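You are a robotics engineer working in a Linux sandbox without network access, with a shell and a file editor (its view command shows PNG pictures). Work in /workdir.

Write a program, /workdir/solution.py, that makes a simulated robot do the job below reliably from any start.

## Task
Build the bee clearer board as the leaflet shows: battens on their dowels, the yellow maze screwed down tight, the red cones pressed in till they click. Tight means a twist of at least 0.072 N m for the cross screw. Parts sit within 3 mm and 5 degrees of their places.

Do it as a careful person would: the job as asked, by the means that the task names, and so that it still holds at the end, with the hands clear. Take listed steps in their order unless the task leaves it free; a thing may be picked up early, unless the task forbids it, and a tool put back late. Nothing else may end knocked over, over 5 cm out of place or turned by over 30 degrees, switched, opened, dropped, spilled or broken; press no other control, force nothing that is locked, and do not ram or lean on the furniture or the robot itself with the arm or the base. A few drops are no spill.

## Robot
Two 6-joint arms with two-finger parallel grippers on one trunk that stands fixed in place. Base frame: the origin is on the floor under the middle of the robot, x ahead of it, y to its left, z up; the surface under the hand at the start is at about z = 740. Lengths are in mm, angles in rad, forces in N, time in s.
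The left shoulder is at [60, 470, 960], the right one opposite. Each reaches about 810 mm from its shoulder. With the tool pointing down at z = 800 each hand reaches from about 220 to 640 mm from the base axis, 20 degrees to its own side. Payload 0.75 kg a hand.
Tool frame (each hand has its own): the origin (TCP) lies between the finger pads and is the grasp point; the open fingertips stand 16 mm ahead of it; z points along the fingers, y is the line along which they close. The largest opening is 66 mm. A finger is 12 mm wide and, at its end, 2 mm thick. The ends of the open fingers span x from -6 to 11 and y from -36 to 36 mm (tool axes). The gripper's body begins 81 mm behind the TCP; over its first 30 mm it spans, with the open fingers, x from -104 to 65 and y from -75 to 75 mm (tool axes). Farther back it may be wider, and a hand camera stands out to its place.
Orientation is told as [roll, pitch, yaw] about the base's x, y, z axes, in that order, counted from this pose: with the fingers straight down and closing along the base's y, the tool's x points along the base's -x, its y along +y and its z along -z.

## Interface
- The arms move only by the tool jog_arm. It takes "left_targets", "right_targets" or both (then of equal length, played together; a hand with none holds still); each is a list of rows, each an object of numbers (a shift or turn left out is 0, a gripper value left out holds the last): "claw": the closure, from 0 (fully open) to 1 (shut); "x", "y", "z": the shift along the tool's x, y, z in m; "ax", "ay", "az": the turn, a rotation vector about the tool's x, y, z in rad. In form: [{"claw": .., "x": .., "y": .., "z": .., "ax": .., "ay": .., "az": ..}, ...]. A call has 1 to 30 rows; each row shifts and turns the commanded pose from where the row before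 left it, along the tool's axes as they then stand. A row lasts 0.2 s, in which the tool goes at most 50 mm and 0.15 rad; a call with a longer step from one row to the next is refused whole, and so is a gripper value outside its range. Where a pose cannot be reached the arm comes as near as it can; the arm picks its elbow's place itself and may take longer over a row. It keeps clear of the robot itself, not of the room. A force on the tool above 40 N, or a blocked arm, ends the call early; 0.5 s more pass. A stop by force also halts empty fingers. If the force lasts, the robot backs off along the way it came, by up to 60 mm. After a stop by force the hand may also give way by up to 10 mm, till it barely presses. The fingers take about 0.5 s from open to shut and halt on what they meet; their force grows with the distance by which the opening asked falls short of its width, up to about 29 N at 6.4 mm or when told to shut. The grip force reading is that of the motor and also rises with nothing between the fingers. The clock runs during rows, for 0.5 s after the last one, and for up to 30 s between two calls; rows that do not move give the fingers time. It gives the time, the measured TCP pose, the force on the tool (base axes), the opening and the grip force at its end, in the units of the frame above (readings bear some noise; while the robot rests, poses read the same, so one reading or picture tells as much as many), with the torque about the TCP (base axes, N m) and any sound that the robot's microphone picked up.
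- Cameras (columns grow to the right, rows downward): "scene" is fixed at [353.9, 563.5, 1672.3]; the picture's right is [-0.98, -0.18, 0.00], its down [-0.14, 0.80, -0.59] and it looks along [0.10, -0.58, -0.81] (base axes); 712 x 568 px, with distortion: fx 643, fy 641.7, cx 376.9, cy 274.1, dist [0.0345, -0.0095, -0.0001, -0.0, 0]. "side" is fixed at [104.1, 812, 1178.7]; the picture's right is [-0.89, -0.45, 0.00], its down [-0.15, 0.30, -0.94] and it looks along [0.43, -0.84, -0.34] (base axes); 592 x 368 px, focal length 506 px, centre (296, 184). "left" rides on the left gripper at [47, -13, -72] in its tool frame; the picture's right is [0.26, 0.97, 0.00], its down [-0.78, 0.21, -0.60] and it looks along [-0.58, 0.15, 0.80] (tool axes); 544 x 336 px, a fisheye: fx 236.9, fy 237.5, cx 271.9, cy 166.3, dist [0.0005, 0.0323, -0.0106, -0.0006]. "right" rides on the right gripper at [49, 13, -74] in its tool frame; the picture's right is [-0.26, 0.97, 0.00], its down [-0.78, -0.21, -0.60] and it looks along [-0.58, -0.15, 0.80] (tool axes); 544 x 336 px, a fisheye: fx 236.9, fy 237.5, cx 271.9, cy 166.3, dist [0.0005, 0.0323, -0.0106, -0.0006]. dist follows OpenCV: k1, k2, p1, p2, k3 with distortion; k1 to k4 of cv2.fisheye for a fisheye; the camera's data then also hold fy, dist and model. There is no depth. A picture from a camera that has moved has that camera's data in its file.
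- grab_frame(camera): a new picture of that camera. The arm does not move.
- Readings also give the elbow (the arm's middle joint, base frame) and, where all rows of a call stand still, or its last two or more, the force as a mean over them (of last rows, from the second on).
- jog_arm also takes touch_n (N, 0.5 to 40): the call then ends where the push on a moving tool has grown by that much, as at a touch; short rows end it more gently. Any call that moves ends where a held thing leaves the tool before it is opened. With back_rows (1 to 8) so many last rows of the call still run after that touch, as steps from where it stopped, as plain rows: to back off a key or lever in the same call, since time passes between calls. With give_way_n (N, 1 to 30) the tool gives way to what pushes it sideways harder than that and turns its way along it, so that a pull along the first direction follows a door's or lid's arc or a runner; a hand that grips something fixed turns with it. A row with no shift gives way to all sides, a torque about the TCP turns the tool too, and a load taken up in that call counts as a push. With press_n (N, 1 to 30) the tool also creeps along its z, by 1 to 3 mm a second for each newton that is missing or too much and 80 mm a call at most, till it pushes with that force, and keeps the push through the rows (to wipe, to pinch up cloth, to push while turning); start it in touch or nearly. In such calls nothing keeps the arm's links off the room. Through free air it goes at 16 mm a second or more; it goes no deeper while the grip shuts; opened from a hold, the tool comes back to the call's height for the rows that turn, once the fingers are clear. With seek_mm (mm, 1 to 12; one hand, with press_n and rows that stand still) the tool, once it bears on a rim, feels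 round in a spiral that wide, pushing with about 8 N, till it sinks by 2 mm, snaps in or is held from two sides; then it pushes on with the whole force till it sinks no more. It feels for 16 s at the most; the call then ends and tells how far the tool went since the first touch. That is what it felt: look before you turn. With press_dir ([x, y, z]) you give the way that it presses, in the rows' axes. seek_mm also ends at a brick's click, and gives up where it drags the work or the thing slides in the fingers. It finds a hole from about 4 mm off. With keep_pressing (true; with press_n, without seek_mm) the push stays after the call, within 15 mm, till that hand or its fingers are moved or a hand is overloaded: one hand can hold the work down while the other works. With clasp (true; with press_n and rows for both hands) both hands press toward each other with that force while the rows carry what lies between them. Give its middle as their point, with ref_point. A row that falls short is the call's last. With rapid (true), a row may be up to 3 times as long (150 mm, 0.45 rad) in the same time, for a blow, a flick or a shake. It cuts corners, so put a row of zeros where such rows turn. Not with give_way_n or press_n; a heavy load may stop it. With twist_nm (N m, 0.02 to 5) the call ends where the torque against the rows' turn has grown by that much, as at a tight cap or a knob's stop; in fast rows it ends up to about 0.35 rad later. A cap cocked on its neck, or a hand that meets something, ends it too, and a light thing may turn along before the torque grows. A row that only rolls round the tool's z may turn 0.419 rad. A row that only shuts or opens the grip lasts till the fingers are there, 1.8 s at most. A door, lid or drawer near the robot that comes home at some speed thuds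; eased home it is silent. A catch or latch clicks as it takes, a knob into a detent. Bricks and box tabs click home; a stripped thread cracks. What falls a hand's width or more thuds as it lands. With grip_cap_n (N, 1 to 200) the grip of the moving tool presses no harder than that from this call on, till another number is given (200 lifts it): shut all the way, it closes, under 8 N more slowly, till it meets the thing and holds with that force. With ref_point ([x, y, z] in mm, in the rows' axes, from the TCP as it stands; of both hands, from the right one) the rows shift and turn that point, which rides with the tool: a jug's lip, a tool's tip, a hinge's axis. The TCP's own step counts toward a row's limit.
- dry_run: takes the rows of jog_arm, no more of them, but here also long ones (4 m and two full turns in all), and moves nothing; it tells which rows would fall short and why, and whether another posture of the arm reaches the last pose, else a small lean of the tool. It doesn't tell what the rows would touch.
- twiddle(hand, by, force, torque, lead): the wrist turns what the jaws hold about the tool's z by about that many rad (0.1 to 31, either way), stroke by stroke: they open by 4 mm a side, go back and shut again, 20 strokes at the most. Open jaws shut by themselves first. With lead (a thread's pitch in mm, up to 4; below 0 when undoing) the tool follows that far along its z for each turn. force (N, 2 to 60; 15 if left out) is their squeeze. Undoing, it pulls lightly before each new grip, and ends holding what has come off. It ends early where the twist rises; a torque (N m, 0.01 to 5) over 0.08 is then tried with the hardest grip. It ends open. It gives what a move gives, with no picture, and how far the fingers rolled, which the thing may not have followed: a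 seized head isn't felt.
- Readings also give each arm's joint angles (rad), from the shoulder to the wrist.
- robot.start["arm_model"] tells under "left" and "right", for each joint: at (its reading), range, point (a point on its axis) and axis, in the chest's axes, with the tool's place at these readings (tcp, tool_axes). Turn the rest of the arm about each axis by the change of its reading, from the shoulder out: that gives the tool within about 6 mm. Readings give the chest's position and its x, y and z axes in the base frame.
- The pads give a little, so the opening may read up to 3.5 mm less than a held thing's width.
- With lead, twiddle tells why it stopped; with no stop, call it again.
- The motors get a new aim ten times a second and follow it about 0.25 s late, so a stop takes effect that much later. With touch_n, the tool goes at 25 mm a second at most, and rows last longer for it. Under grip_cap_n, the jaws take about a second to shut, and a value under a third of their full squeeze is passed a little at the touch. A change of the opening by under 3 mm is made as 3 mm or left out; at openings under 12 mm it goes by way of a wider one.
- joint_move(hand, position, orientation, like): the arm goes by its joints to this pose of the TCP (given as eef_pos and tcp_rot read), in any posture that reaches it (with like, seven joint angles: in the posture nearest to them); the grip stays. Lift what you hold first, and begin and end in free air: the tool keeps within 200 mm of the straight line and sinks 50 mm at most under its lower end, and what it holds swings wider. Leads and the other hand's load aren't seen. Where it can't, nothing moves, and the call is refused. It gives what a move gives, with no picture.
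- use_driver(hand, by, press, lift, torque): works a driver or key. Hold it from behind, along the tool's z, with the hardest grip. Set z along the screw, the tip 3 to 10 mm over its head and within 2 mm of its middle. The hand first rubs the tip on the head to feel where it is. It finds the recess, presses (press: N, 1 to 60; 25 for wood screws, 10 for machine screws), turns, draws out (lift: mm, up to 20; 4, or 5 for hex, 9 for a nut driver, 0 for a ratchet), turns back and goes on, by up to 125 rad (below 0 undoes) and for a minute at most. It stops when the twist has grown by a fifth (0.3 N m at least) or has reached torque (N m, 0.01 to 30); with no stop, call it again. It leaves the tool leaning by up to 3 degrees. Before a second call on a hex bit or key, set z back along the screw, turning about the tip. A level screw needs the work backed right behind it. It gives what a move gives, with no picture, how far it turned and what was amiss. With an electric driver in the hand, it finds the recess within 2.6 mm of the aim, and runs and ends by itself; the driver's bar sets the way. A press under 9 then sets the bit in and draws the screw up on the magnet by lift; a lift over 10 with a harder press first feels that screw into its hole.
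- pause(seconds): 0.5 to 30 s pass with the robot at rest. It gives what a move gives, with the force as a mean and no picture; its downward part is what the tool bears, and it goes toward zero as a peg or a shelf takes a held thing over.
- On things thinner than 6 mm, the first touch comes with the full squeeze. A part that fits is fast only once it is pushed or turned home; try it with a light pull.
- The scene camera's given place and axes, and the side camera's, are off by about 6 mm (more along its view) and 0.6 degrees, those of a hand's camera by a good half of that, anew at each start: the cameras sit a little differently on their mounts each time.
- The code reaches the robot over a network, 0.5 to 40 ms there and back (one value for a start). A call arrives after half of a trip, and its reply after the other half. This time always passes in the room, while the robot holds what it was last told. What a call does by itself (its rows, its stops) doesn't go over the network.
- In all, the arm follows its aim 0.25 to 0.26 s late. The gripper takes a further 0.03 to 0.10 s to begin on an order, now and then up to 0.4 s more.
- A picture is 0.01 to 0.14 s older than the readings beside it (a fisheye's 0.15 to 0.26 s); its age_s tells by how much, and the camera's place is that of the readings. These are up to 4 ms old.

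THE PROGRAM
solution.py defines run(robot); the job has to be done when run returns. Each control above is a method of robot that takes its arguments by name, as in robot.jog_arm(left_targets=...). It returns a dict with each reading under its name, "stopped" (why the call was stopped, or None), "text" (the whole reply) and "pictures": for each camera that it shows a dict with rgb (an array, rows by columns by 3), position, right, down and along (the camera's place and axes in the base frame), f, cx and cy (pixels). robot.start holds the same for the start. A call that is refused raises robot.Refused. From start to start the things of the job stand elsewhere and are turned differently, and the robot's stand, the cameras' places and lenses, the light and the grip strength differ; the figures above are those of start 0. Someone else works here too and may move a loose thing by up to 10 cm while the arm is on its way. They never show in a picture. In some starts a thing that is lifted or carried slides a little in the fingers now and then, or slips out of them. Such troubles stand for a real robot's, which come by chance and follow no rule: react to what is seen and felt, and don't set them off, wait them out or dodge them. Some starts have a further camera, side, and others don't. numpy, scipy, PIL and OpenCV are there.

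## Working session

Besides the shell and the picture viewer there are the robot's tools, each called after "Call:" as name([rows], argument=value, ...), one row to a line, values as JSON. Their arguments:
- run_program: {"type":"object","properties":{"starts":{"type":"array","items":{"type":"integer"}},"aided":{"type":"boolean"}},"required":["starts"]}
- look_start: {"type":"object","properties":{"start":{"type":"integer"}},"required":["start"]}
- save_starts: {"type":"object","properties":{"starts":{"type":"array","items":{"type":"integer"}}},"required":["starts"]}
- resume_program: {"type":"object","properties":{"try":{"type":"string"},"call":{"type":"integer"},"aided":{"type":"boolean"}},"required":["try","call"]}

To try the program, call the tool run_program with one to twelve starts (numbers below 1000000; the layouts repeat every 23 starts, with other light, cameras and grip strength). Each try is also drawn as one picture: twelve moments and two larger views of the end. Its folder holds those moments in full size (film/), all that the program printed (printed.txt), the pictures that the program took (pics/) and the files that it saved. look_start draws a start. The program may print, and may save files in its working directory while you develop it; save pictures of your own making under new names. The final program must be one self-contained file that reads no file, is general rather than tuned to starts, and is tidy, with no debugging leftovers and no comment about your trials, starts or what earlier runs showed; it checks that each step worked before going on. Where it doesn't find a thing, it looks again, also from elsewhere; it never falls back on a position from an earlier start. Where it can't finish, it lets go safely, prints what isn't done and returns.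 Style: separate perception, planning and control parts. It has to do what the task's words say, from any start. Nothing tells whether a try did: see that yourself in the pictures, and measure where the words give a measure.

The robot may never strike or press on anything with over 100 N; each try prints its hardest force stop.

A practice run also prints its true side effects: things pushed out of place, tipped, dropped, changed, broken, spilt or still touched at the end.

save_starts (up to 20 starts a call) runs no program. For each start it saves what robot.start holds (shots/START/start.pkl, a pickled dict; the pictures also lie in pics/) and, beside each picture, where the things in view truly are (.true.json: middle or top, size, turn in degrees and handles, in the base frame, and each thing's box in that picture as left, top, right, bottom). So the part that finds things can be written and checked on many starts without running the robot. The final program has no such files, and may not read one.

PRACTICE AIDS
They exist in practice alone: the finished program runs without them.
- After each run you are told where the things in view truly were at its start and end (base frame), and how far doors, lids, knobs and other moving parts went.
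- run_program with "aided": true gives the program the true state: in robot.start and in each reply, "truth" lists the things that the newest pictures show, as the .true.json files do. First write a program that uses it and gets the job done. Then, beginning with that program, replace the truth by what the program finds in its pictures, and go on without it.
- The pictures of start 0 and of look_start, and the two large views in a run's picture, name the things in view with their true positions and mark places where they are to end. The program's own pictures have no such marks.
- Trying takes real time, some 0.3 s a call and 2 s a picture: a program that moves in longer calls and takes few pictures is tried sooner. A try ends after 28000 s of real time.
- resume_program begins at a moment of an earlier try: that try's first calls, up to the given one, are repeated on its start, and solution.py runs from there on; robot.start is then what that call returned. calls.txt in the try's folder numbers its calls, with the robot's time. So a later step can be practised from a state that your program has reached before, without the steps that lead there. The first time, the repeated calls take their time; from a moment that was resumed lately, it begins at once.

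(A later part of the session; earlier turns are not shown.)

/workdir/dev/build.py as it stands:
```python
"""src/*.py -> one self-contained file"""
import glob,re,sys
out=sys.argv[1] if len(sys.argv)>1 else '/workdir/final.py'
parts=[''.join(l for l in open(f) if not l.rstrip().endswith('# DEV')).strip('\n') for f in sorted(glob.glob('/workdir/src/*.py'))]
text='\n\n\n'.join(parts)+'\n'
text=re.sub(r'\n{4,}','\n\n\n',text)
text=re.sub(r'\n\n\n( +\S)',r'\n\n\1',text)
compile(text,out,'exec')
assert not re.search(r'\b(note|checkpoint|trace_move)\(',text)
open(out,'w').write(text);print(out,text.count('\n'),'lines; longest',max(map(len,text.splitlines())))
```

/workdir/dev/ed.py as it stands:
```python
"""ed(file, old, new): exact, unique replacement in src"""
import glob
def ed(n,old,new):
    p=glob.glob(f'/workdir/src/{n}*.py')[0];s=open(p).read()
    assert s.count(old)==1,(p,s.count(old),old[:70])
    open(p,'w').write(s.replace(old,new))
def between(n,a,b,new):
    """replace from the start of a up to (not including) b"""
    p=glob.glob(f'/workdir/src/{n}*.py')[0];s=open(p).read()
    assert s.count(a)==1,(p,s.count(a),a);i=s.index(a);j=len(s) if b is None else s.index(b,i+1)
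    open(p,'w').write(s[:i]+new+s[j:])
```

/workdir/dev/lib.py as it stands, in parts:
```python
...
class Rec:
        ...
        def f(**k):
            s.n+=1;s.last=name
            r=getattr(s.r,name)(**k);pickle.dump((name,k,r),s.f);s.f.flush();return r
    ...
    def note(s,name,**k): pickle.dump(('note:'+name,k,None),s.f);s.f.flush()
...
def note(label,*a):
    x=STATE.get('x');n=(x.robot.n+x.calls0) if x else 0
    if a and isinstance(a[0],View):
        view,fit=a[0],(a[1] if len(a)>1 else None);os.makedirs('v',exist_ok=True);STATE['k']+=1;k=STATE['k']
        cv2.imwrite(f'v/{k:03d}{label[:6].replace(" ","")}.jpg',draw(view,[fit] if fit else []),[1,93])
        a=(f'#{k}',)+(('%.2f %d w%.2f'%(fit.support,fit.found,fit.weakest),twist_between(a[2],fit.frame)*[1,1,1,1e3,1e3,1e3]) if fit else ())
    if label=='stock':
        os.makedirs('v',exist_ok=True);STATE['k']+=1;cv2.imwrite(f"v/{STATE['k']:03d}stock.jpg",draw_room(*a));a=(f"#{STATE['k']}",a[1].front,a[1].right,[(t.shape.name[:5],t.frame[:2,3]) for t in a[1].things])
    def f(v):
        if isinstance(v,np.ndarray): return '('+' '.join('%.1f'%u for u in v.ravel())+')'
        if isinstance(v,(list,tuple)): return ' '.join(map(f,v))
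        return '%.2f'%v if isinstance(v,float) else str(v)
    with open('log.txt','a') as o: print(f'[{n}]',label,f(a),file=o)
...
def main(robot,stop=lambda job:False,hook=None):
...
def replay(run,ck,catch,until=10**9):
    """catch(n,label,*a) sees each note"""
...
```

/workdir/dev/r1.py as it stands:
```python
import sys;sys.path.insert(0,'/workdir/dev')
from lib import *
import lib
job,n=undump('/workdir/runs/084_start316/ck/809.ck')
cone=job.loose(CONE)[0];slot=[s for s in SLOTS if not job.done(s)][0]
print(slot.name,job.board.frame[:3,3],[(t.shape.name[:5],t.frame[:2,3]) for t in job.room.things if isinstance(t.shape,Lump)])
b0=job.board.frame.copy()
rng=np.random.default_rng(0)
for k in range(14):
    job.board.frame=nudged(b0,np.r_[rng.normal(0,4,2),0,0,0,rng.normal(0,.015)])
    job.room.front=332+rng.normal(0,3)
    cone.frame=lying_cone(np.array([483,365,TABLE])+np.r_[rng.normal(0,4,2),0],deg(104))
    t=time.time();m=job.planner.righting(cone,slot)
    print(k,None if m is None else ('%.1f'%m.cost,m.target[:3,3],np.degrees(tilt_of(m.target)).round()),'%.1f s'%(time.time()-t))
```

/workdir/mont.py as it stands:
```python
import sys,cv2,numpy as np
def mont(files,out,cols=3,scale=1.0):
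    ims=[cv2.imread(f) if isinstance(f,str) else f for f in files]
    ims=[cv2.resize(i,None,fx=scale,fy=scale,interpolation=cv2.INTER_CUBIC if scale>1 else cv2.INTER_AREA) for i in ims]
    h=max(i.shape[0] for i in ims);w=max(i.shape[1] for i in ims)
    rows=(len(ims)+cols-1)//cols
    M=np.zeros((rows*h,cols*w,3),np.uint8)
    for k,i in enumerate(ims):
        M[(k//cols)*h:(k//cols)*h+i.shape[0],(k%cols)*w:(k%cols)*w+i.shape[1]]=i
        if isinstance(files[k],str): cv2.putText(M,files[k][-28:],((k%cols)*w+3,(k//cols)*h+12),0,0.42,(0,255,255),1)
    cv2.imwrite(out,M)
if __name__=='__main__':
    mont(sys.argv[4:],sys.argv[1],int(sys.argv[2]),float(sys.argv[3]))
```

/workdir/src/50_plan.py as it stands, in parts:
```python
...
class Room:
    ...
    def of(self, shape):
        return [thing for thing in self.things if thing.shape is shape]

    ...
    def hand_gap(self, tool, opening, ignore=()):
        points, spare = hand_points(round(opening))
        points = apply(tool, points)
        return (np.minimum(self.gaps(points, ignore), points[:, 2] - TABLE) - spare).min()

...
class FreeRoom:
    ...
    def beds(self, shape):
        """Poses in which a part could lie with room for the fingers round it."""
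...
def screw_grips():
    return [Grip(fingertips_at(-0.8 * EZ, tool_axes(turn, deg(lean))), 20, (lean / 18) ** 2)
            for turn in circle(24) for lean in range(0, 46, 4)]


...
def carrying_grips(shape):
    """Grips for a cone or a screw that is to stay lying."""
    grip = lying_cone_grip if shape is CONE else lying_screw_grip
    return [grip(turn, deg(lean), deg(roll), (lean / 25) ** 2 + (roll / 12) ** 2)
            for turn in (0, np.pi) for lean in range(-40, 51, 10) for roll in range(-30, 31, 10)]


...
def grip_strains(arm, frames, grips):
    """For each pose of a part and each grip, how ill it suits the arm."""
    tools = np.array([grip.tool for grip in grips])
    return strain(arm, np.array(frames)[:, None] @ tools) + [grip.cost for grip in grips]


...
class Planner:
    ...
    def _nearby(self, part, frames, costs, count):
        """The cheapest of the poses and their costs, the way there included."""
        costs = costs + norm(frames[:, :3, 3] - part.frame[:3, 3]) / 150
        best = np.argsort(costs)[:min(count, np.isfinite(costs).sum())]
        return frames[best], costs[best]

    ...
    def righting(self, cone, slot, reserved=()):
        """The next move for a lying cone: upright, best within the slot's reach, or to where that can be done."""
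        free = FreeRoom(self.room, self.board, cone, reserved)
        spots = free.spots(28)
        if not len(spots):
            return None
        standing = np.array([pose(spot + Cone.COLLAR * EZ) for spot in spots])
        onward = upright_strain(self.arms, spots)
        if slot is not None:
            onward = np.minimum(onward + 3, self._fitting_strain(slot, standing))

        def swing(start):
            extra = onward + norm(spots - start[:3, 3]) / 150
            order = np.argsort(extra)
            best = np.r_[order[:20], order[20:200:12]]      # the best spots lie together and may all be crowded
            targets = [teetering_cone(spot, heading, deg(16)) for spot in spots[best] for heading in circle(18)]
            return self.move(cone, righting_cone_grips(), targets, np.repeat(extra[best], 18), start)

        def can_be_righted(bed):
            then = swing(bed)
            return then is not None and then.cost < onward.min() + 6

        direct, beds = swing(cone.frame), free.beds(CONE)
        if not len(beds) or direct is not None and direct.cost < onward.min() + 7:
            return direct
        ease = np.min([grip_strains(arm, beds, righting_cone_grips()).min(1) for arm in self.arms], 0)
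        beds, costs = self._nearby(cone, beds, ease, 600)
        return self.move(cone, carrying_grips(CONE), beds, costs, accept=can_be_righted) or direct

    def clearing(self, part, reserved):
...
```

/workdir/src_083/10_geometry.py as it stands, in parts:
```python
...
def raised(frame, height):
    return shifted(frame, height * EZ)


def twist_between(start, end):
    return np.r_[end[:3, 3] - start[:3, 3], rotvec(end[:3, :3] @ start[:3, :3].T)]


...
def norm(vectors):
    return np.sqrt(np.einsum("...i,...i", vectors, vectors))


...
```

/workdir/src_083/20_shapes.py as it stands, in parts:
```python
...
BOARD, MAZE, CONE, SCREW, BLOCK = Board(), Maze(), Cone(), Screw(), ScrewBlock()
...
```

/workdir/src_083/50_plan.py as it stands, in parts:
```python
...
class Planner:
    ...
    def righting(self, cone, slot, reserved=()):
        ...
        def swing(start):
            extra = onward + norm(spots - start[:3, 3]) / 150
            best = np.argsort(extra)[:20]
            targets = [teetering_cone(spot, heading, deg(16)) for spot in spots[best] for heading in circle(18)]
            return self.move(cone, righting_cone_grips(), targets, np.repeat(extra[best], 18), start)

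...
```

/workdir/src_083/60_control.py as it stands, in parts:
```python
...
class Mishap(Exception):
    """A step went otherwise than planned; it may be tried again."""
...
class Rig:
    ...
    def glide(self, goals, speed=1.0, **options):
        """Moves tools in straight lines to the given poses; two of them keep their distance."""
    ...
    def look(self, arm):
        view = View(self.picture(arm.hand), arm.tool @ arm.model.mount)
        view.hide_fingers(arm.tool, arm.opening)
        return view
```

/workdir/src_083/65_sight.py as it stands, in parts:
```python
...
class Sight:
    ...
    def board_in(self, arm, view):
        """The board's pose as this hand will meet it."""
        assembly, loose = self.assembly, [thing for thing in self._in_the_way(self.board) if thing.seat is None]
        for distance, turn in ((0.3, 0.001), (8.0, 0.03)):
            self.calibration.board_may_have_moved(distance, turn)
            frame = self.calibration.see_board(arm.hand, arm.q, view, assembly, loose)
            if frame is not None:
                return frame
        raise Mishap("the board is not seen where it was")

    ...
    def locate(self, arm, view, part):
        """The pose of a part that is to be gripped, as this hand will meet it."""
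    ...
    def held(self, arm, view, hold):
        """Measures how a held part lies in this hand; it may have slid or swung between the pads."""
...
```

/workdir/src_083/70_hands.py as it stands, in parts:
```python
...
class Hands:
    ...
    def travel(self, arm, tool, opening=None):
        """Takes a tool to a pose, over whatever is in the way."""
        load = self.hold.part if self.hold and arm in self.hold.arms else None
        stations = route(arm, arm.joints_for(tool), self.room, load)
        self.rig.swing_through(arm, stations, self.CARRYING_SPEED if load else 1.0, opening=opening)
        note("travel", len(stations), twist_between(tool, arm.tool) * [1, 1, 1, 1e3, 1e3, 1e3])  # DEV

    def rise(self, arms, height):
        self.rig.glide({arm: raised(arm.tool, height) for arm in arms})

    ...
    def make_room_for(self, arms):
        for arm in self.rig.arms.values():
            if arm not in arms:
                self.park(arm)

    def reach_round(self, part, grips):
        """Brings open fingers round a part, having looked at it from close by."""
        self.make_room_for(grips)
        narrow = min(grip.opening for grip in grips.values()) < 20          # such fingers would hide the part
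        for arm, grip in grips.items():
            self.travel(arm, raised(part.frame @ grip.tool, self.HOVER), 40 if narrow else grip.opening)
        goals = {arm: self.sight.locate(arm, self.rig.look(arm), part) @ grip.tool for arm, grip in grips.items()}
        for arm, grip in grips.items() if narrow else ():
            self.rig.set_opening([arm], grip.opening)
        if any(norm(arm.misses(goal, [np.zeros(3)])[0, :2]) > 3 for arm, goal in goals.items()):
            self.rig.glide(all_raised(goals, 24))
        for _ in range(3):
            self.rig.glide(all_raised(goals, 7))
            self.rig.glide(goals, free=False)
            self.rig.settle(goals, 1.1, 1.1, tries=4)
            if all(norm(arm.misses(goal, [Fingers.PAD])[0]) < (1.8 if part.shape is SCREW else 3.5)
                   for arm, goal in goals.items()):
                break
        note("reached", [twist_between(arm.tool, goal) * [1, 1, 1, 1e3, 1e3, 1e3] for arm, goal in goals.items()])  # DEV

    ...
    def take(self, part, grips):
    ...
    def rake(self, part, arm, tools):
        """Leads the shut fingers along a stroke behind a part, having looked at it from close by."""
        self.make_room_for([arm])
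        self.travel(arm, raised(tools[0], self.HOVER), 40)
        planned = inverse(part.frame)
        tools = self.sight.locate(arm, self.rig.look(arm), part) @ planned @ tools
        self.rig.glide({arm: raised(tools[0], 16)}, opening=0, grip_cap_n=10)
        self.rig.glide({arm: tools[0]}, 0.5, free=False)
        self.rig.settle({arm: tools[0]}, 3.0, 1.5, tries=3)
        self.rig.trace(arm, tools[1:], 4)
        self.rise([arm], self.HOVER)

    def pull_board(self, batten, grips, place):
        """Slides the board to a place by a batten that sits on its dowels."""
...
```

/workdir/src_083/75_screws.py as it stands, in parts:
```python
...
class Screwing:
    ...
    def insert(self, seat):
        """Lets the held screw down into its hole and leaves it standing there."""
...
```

```bash
cd /workdir && python - <<'E'
import sys;sys.path.insert(0,'/workdir/dev')
from ed import *
ed('50','''            order = np.argsort(extra)
            best = np.r_[order[:20], order[20:200:12]]      # the best spots lie together and may all be crowded
''','''            best = np.argsort(extra)[:20]
''')
ed('50','''        beds, costs = self._nearby(cone, beds, ease, 600)
        return self.move(cone, carrying_grips(CONE), beds, costs, accept=can_be_righted) or direct
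''','''        beds, costs = self._nearby(cone, beds, ease, 1500)
        for some in (np.s_[:600], np.s_[::7], np.s_[::23]):     # the best beds lie together and may all be crowded
            move = self.move(cone, carrying_grips(CONE), beds[some], costs[some], accept=can_be_righted)
            if move is not None:
                return move
        return direct
''')
ed('65','''        for distance, turn in ((0.3, 0.001), (8.0, 0.03)):''','''        for distance, turn in ((0.3, 0.001), (2.0, 0.006), (8.0, 0.03)):''')
ed('70','''        goals = {arm: self.sight.locate(arm, self.rig.look(arm), part) @ grip.tool for arm, grip in grips.items()}
''','''        goals = {arm: self._locate(arm, part) @ grip.tool for arm, grip in grips.items()}
''')
ed('70','''    def reach_round(self, part, grips):
''','''    def _locate(self, arm, part):
        """Looks at a part under the hand, and again from higher up if the fingers or their shadow hide too much."""
        with contextlib.suppress(Mishap):
            return self.sight.locate(arm, self.rig.look(arm), part)
        hover = arm.tool
        self.rise([arm], 35)
        frame = self.sight.locate(arm, self.rig.look(arm), part)
        self.rig.glide({arm: hover})
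        return frame

    def reach_round(self, part, grips):
''')
E
python dev/r1.py | cut -c1-120 &
cat > dev/r4.py <<'E'
import sys;sys.path.insert(0,'/workdir/dev')
from lib import *
def catch(n,l,*a):
    if a and isinstance(a[0],View): f=a[1];print(n,l,'%.2f %d w%.2f'%(f.support,f.found,f.weakest),twist_between(a[2],f.frame)*[1,1,1,1e3,1e3,1e3])
    elif l=='MISHAP': print(n,l,a)
replay('084_start315',122,catch,137);replay('084_start315',178,catch,193)
E
python dev/r4.py; wait; sed -n '/def glide/,/^    def /p' src/60_control.py;  sed -n '/def travel/,/^    def /p' src/70_hands.py; grep -n "HOVER" src/70_hands.py | head -3; grep -n "class ScrewBlock" -A28 src/20_shapes.py
```

```text
125 long batten 1.00 149 w0.91 [12.33 -2.74 -2.    3.4  -4.18  2.73]
126 long batten 0.98 88 w0.93 [ 1.09  0.97  0.37 -0.81 -0.35  0.07]
135 long batten 0.97 109 w0.96 [ -0.31   0.14   1.82  -1.55 -11.39  -2.33]
135 board 0.87 83 w0.84 [-1.08  0.19  1.11 -2.55  2.34 -0.08]
136 long batten 0.96 141 w0.91 [  0.39  -1.1    1.41  -5.93 -12.    -0.71]
136 board 0.59 26 w0.46 [-0.32  0.3   0.47 -0.58  0.93 -3.52]
136 board 0.94 41 w0.88 [-0.69 -0.14  1.76  0.63  6.2   1.65]
181 long batten 1.00 153 w0.91 [-0.18  0.06 -0.71  1.21 -2.53 -2.72]
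182 long batten 0.97 169 w0.96 [ 0.29  0.72 -0.07 -4.15 -0.17  0.36]
191 long batten 0.98 109 w0.97 [ -0.55  -1.06   1.29   0.8  -13.64  -3.44]
191 board 0.97 95 w0.88 [-0.15  0.4   0.81 -2.76  1.62 -0.63]
192 long batten 0.97 143 w0.92 [  0.85   0.1    0.69  -3.17 -19.5   -2.74]
192 board 0.59 28 w0.42 [ 0.32  0.39  0.12 -0.56 -0.82 -4.02]
192 board 0.97 45 w0.95 [0.2  0.03 1.68 0.86 5.53 0.73]
cone 1 [431.34  -5.26 749.  ] [('obsta', array([ 502.1, -499.3])), ('obsta', array([ 502.1, -499.3])), ('obsta', array([
0 ('0.7', array([530.31, 389.59, 757.  ]), np.float64(106.0)) 1.3 s
1 ('0.7', array([526.2 , 389.59, 757.  ]), np.float64(106.0)) 1.2 s
2 ('0.7', array([527.8 , 389.59, 757.  ]), np.float64(106.0)) 1.2 s
3 ('1.3', array([453.8 , 366.79, 757.  ]), np.float64(106.0)) 3.6 s
4 ('0.7', array([527.23, 389.59, 757.  ]), np.float64(106.0)) 1.0 s
5 ('0.7', array([531.62, 389.59, 757.  ]), np.float64(106.0)) 1.0 s
6 ('0.7', array([534.48, 389.59, 757.  ]), np.float64(106.0)) 0.9 s
7 ('0.6', array([529.06, 389.59, 757.  ]), np.float64(106.0)) 0.6 s
8 ('1.3', array([464.07, 321.21, 757.  ]), np.float64(106.0)) 2.1 s
9 ('0.7', array([532.09, 389.59, 757.  ]), np.float64(106.0)) 0.7 s
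10 ('0.7', array([528.51, 389.59, 757.  ]), np.float64(106.0)) 0.7 s
11 ('1.4', array([443.09, 321.21, 757.  ]), np.float64(106.0)) 2.2 s
12 ('0.7', array([526.04, 389.59, 757.  ]), np.float64(106.0)) 0.7 s
13 ('1.3', array([586.89, 388.3 , 757.  ]), np.float64(106.0)) 2.3 s
    def glide(self, goals, speed=1.0, **options):
        """Moves tools in straight lines to the given poses; two of them keep their distance."""
        length = max(self._rows_needed([arm.tool, goal]) for arm, goal in goals.items())
        start, end = (np.mean([tool[:3, 3] for tool in tools], 0)
                      for tools in ([arm.tool for arm in goals], goals.values()))
        paths = {}
        for arm, goal in goals.items():
            tool = arm.tool
            turn = twist_between(tool, goal)[3:]
            lever, last_lever = tool[:3, 3] - start, rot(-turn) @ (goal[:3, 3] - end)
            paths[arm] = [arm.joints_for(pose(
                start + f * (end - start) + rot(f * turn) @ (lever + f * (last_lever - lever)),
                rot(f * turn) @ tool[:3, :3])) for f in self._fractions(length, speed)]
        self.follow(paths, **options)

    def trace(self, arm, tools, rows_each=3):
    def travel(self, arm, tool, opening=None):
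        """Takes a tool to a pose, over whatever is in the way."""
        load = self.hold.part if self.hold and arm in self.hold.arms else None
        stations = route(arm, arm.joints_for(tool), self.room, load)
        self.rig.swing_through(arm, stations, self.CARRYING_SPEED if load else 1.0, opening=opening)
        note("travel", len(stations), twist_between(tool, arm.tool) * [1, 1, 1, 1e3, 1e3, 1e3])  # DEV

    def rise(self, arms, height):
44:    HOVER, LIFT, OVER_A_CONE, CARRYING_SPEED = 38.0, 32.0, 64.0, 0.7
86:            self.travel(arm, raised(part.frame @ grip.tool, self.HOVER), 40 if narrow else grip.opening)
144:        self.rise(hold.arms, self.HOVER)
228:class ScrewBlock:
229-    """The block that the screws stand in. Origin in the middle of its underside."""
230-
231-    name = "screw block"
232-    HALF, HEIGHT = (42.0, 13.0), 12.0
233-    SCREWS = [np.array([x, 0, 20.0]) for x in (22.0, -22.0)]
234-    SCREW_BLOCKS = np.array([[at - (4, 4, 8), at + (4, 4, 4)] for at in SCREWS])
235-    blocks = np.array([[(-42, -13, 0), (42, 13, HEIGHT)]])
236-
237-    def edges(self, eye):
238-        edges = np.concatenate([wall(a, b, 0, self.HEIGHT, eye, BROWN, 2.5) for a, b in sides(rectangle(*self.HALF))])
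239-        return edges[~blocked(eye, edges[:, 0], self.SCREW_BLOCKS, 1.0)]
240-
241-
242-class Fingers:
243-    """The two fingers in the tool's axes; a finger's y counts from its pad."""
244-
245-    TIP, PAD_MIDDLE, WIDEST = 16.0, 2.7, 66.0
246-    PAD = np.array([PAD_MIDDLE, 0, 10])
247-    LINES = [((8.68, 3.03, 14), (18.42, 23.3, -34), (1, 0.5, 0.3), 1.8),
248-             ((-3.26, 0.53, 11), (-23.31, 5.99, -45), (-1, -0.3, 0.3), 2.0),
249-             ((2, 0, 16), (7.5, 0, 16), (0, -0.3, 1), 0.7)]
250-    # Convex pieces, each between two rectangles (z, least x, most x, least y, most y).
251-    PIECES = [((16, -2.5, 8.4, 0, 2.4), (-38, -21, 19.3, 4, 25)),
252-              ((-38, -21, 20, 4, 25), (-48, -25, 27, 5, 27)),
253-              ((-48, -25, 27, 5, 27), (-58, -25, 27, 5, 26)),
254-              ((-58, -25, 24, 5, 26), (-80, -25, 23, 5, 25))]
255-
256-    def __init__(self, opening):
```

```bash
cd /workdir && python - <<'E'
import sys;sys.path.insert(0,'/workdir/dev')
from ed import *
ed('70','''        hover = arm.tool
        self.rise([arm], 35)
        frame = self.sight.locate(arm, self.rig.look(arm), part)
        self.rig.glide({arm: hover})
        return frame
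''','''        self.rise([arm], self.HOVER)
        return self.sight.locate(arm, self.rig.look(arm), part)
''')
E
grep -n "CK" runs/084_start315/log.txt | head -4; grep -n "def screw_grips" -A8 src/50_plan.py
cat > solution.py <<'E'
import sys
sys.path.insert(0,'/workdir/dev')
import lib
from lib import *
def hook(job):
    H,S=job.hands,job.sight;arm=job.rig.arms['right']
    screw=min(job.room.of(SCREW),key=lambda s:s.frame[1,3])
    grips=[g for g in screw_grips() if np.isfinite(grip_strains(arm,[screw.frame],[g])[0,0]) and job.room.hand_gap(screw.frame@g.tool,g.opening,[screw])>0]
    eye=lambda g:(raised(screw.frame@g.tool,38)@arm.model.mount)[:3,3]
    grips.sort(key=lambda g:norm(eye(g)-(566,-519,878)))
    H.make_room_for([arm])
    for g in grips[:4]:
        lib.note('GRIP',eye(g))
        H.travel(arm,raised(screw.frame@g.tool,38),40)
        for up in (0,1):
            if up: H.rise([arm],38)
            try: lib.note('found',up,S.locate(arm,job.rig.look(arm),screw)[:3,3])
            except Mishap as m: lib.note('lost',up,m)
    old=S.locate;first=[True]
    def locate(*a):
        if first.pop() if first else False: raise Mishap('forced')
        return old(*a)
    S.locate=locate
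    H.take(screw,{arm:grips[0]});lib.note('took',arm.opening)
    S.held(arm,job.rig.look(arm),H.hold)
    return True
def run(robot): lib.main(robot,hook=hook)
E
```

```text
1:[0] CK t=0 cpu=1 wall=0
65:[50] CK t=75 cpu=25 wall=98
95:[85] CK t=148 cpu=28 wall=172
107:[107] CK t=187 cpu=35 wall=213
188:def screw_grips():
189-    return [Grip(fingertips_at(-0.8 * EZ, tool_axes(turn, deg(lean))), 20, (lean / 18) ** 2)
190-            for turn in circle(24) for lean in range(0, 46, 4)]
191-
192-
193-def lying_screw_grip(turn, lean, roll=0.0, cost=0.0):
194-    """A grip on the head. With turn 0 the camera is on the tip's side."""
195-    axes, opening = rot(roll * EX) @ tool_axes(turn, lean), 15
196-    point = np.array([1.5 + 3.9 * axes[0, 2], 0, 0.5 + opening / 2 * abs(axes[2, 1])])
```

Call:
resume_program(try="runs/084_start315", call=50)

```text
start 315: the program ran to its end; ended at 101 s after 25 calls; force stops 0; side effects: clearer screw is still touched; picture: runs/085_start315/film.png
truly, at the start (base frame, mm): clearer board middle [539.0, -126.0, 753.0], turned -92.0 degrees; long batten middle [283.0, -146.0, 749.0], turned -91.0 degrees; short batten middle [545.0, 183.0, 749.0], turned 3.0 degrees; long batten middle [351.0, -59.0, 749.0], turned -91.0 degrees; short batten middle [526.0, 243.0, 749.0], turned -1.0 degrees; escape maze middle [749.0, -454.0, 745.0], turned -82.0 degrees; escape cone middle [544.0, 312.0, 752.0], turned -76.0 degrees; escape cone middle [319.0, 365.0, 752.0], turned 102.0 degrees; escape cone middle [521.0, -567.0, 752.0], turned -126.0 degrees; escape cone middle [295.0, -551.0, 752.0], turned -122.0 degrees; stubby screwdriver middle [477.0, -459.0, 756.0], turned -24.0 degrees; leaflet middle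 [796.0, -104.0, 873.0], turned -86.0 degrees
truly, at the end (base frame, mm): clearer board middle [539.0, -126.0, 753.0], turned -92.0 degrees; long batten middle [283.0, -146.0, 749.0], turned -91.0 degrees; short batten middle [545.0, 183.0, 749.0], turned 3.0 degrees; long batten middle [351.0, -59.0, 749.0], turned -91.0 degrees; short batten middle [526.0, 243.0, 749.0], turned -1.0 degrees; escape maze middle [749.0, -454.0, 745.0], turned -82.0 degrees; escape cone middle [544.0, 312.0, 752.0], turned -76.0 degrees; escape cone middle [319.0, 365.0, 752.0], turned 102.0 degrees; escape cone middle [521.0, -567.0, 752.0], turned -126.0 degrees; escape cone middle [295.0, -551.0, 752.0], turned -122.0 degrees; cross screw middle [617.0, -458.0, 754.0], turned -90.0 degrees; cross screw middle [615.0, -502.0, 783.0], turned -90.0 degrees; stubby screwdriver middle [477.0, -459.0, 756.0], turned -24.0 degrees; wing nut middle [426.0, 635.0, 862.0], turned -30.0 degrees; scrap tray middle [495.0, 450.0, 751.0], turned -90.0 degrees; roof board middle [455.0, 685.0, 845.0], turned -30.0 degrees
```

```bash
cd /workdir && cp dev/good_083.py solution.py; cut -c1-160 runs/085_start315/log.txt; python mont.py v/a.png 2 1.1 $(ls runs/085_start315/v/*.jpg | head -6)
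```

```text
[50] GRIP (560.5 -514.1 885.5)
[51] travel 1 (-1.8 1.6 -5.8 9.2 15.3 -0.5)
[52] screw block #1 0.88 62 w0.47 (-0.2 1.7 0.4 2.1 -1.0 -6.4)
[52] found 0 (602.6 -513.1 759.7)
[54] screw block #2 0.90 56 w0.60 (-0.2 1.7 0.1 1.4 -1.2 -8.6)
[54] found 1 (602.5 -513.1 759.4)
[54] GRIP (561.7 -525.1 885.5)
[55] travel 1 (1.2 1.9 1.5 -4.9 -1.3 -0.9)
[56] screw block #3 0.97 63 w0.79 (0.0 1.2 -0.3 0.3 0.1 -6.4)
[56] found 0 (602.8 -513.6 759.0)
[58] screw block #4 0.96 56 w0.76 (-0.2 1.1 0.3 1.6 -1.3 -5.8)
[58] found 1 (602.6 -513.7 759.6)
[58] GRIP (554.5 -515.5 882.8)
[59] travel 1 (0.5 -0.9 0.7 3.0 -6.0 2.8)
[60] screw block #5 0.88 63 w0.55 (-0.3 1.9 0.8 1.9 -1.0 -6.7)
[60] found 0 (602.4 -513.0 760.0)
[62] screw block #6 0.88 62 w0.47 (-0.2 2.1 -0.9 0.3 -0.5 -6.4)
[62] found 1 (602.6 -512.7 758.4)
[62] GRIP (556.4 -528.1 882.8)
[63] travel 1 (1.4 -0.3 3.3 2.5 -6.7 -0.1)
[64] screw block #7 0.92 60 w0.57 (-0.3 1.3 0.5 1.5 -0.5 -6.2)
[64] found 0 (602.5 -513.5 759.7)
[66] screw block #8 0.86 52 w0.41 (-0.1 2.4 -0.7 0.6 -0.3 -6.2)
[66] found 1 (602.7 -512.4 758.6)
[67] travel 1 (0.1 -0.3 1.3 -1.9 -3.2 5.3)
[70] screw block #9 0.95 67 w0.77 (-0.5 1.4 0.5 0.8 -2.2 -3.9)
[72] reached (-0.3 0.1 -0.9 2.7 0.7 0.8)
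[73] shut 7.80 32.70
[74] took 7.80
[75] screw #10 0.33 7 w0.09 (-0.3 -0.5 -0.0 0.1 2.5 -0.0)
[75] screw #11 0.39 9 w0.14 (-0.3 -0.7 0.0 -5.0 21.3 0.0)
[75] END t=101 cpu=5 wall=26
```

View /workdir/v/a.png

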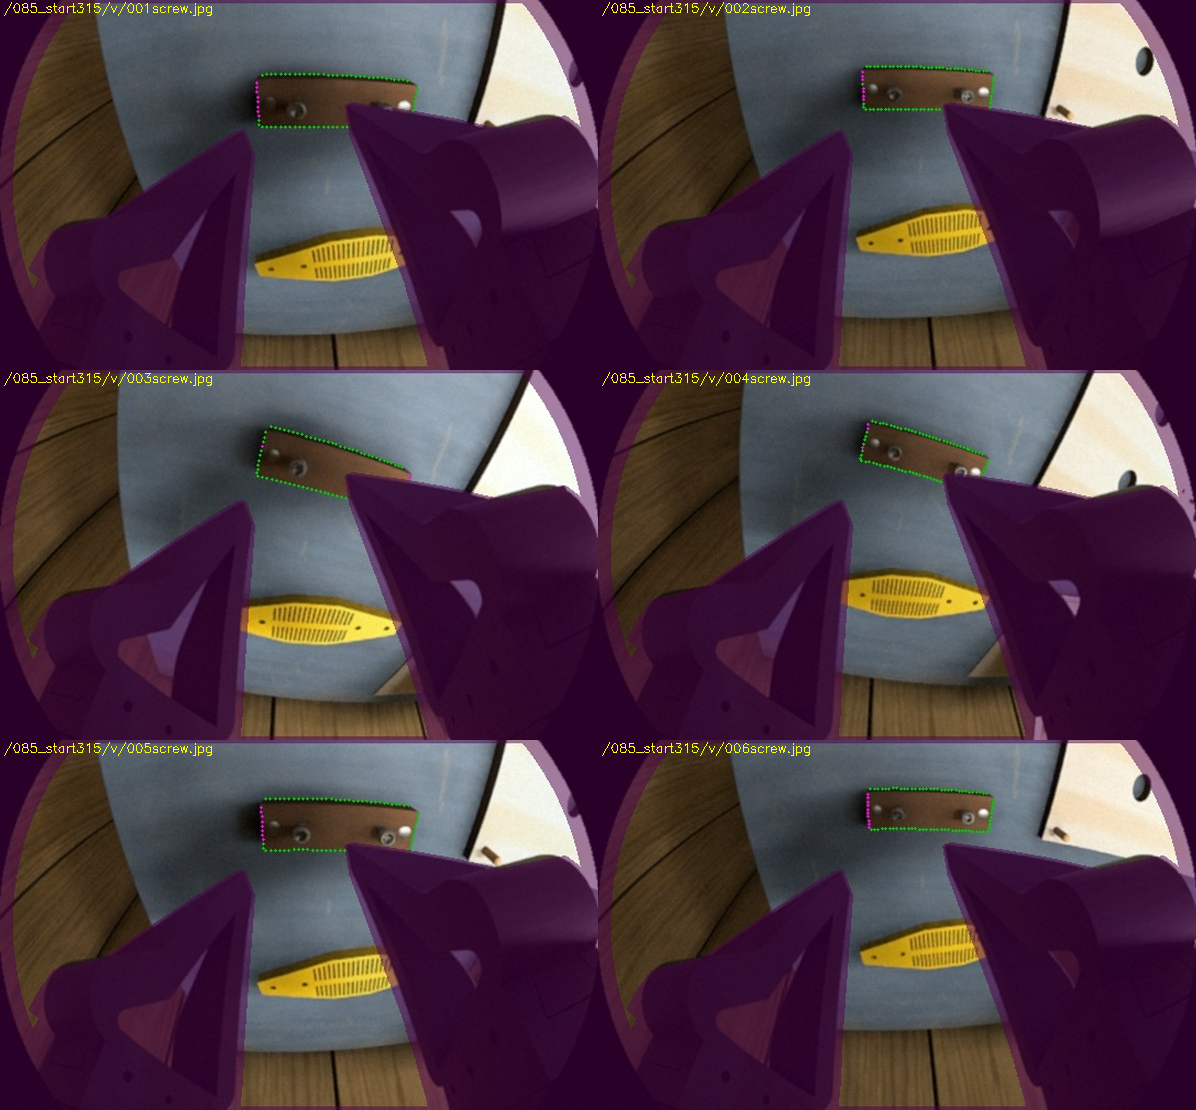

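```bash
cd /workdir && python dev/build.py solution.py && python dev/unused.py solution.py && python -m py_compile solution.py && cp solution.py dev/cand_086.py && rm -rf src_086 && cp -r src src_086 && diff dev/good_083.py solution.py
```

```text
solution.py 2886 lines; longest 120
unused: []
edges {'eye'}
[]
1571,1572c1571,1576
<         beds, costs = self._nearby(cone, beds, ease, 600)
<         return self.move(cone, carrying_grips(CONE), beds, costs, accept=can_be_righted) or direct
---
>         beds, costs = self._nearby(cone, beds, ease, 1500)
>         for some in (np.s_[:600], np.s_[::7], np.s_[::23]):     # the best beds lie together and may all be crowded
>             move = self.move(cone, carrying_grips(CONE), beds[some], costs[some], accept=can_be_righted)
>             if move is not None:
>                 return move
>         return direct
1891c1895
<         for distance, turn in ((0.3, 0.001), (8.0, 0.03)):
---
>         for distance, turn in ((0.3, 0.001), (2.0, 0.006), (8.0, 0.03)):
2059a2064,2070
>     def _locate(self, arm, part):
>         """Looks at a part under the hand, and again from higher up if the fingers or their shadow hide too much."""
>         with contextlib.suppress(Mishap):
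>             return self.sight.locate(arm, self.rig.look(arm), part)
>         self.rise([arm], self.HOVER)
>         return self.sight.locate(arm, self.rig.look(arm), part)
> 
2066c2077
<         goals = {arm: self.sight.locate(arm, self.rig.look(arm), part) @ grip.tool for arm, grip in grips.items()}
---
>         goals = {arm: self._locate(arm, part) @ grip.tool for arm, grip in grips.items()}
```

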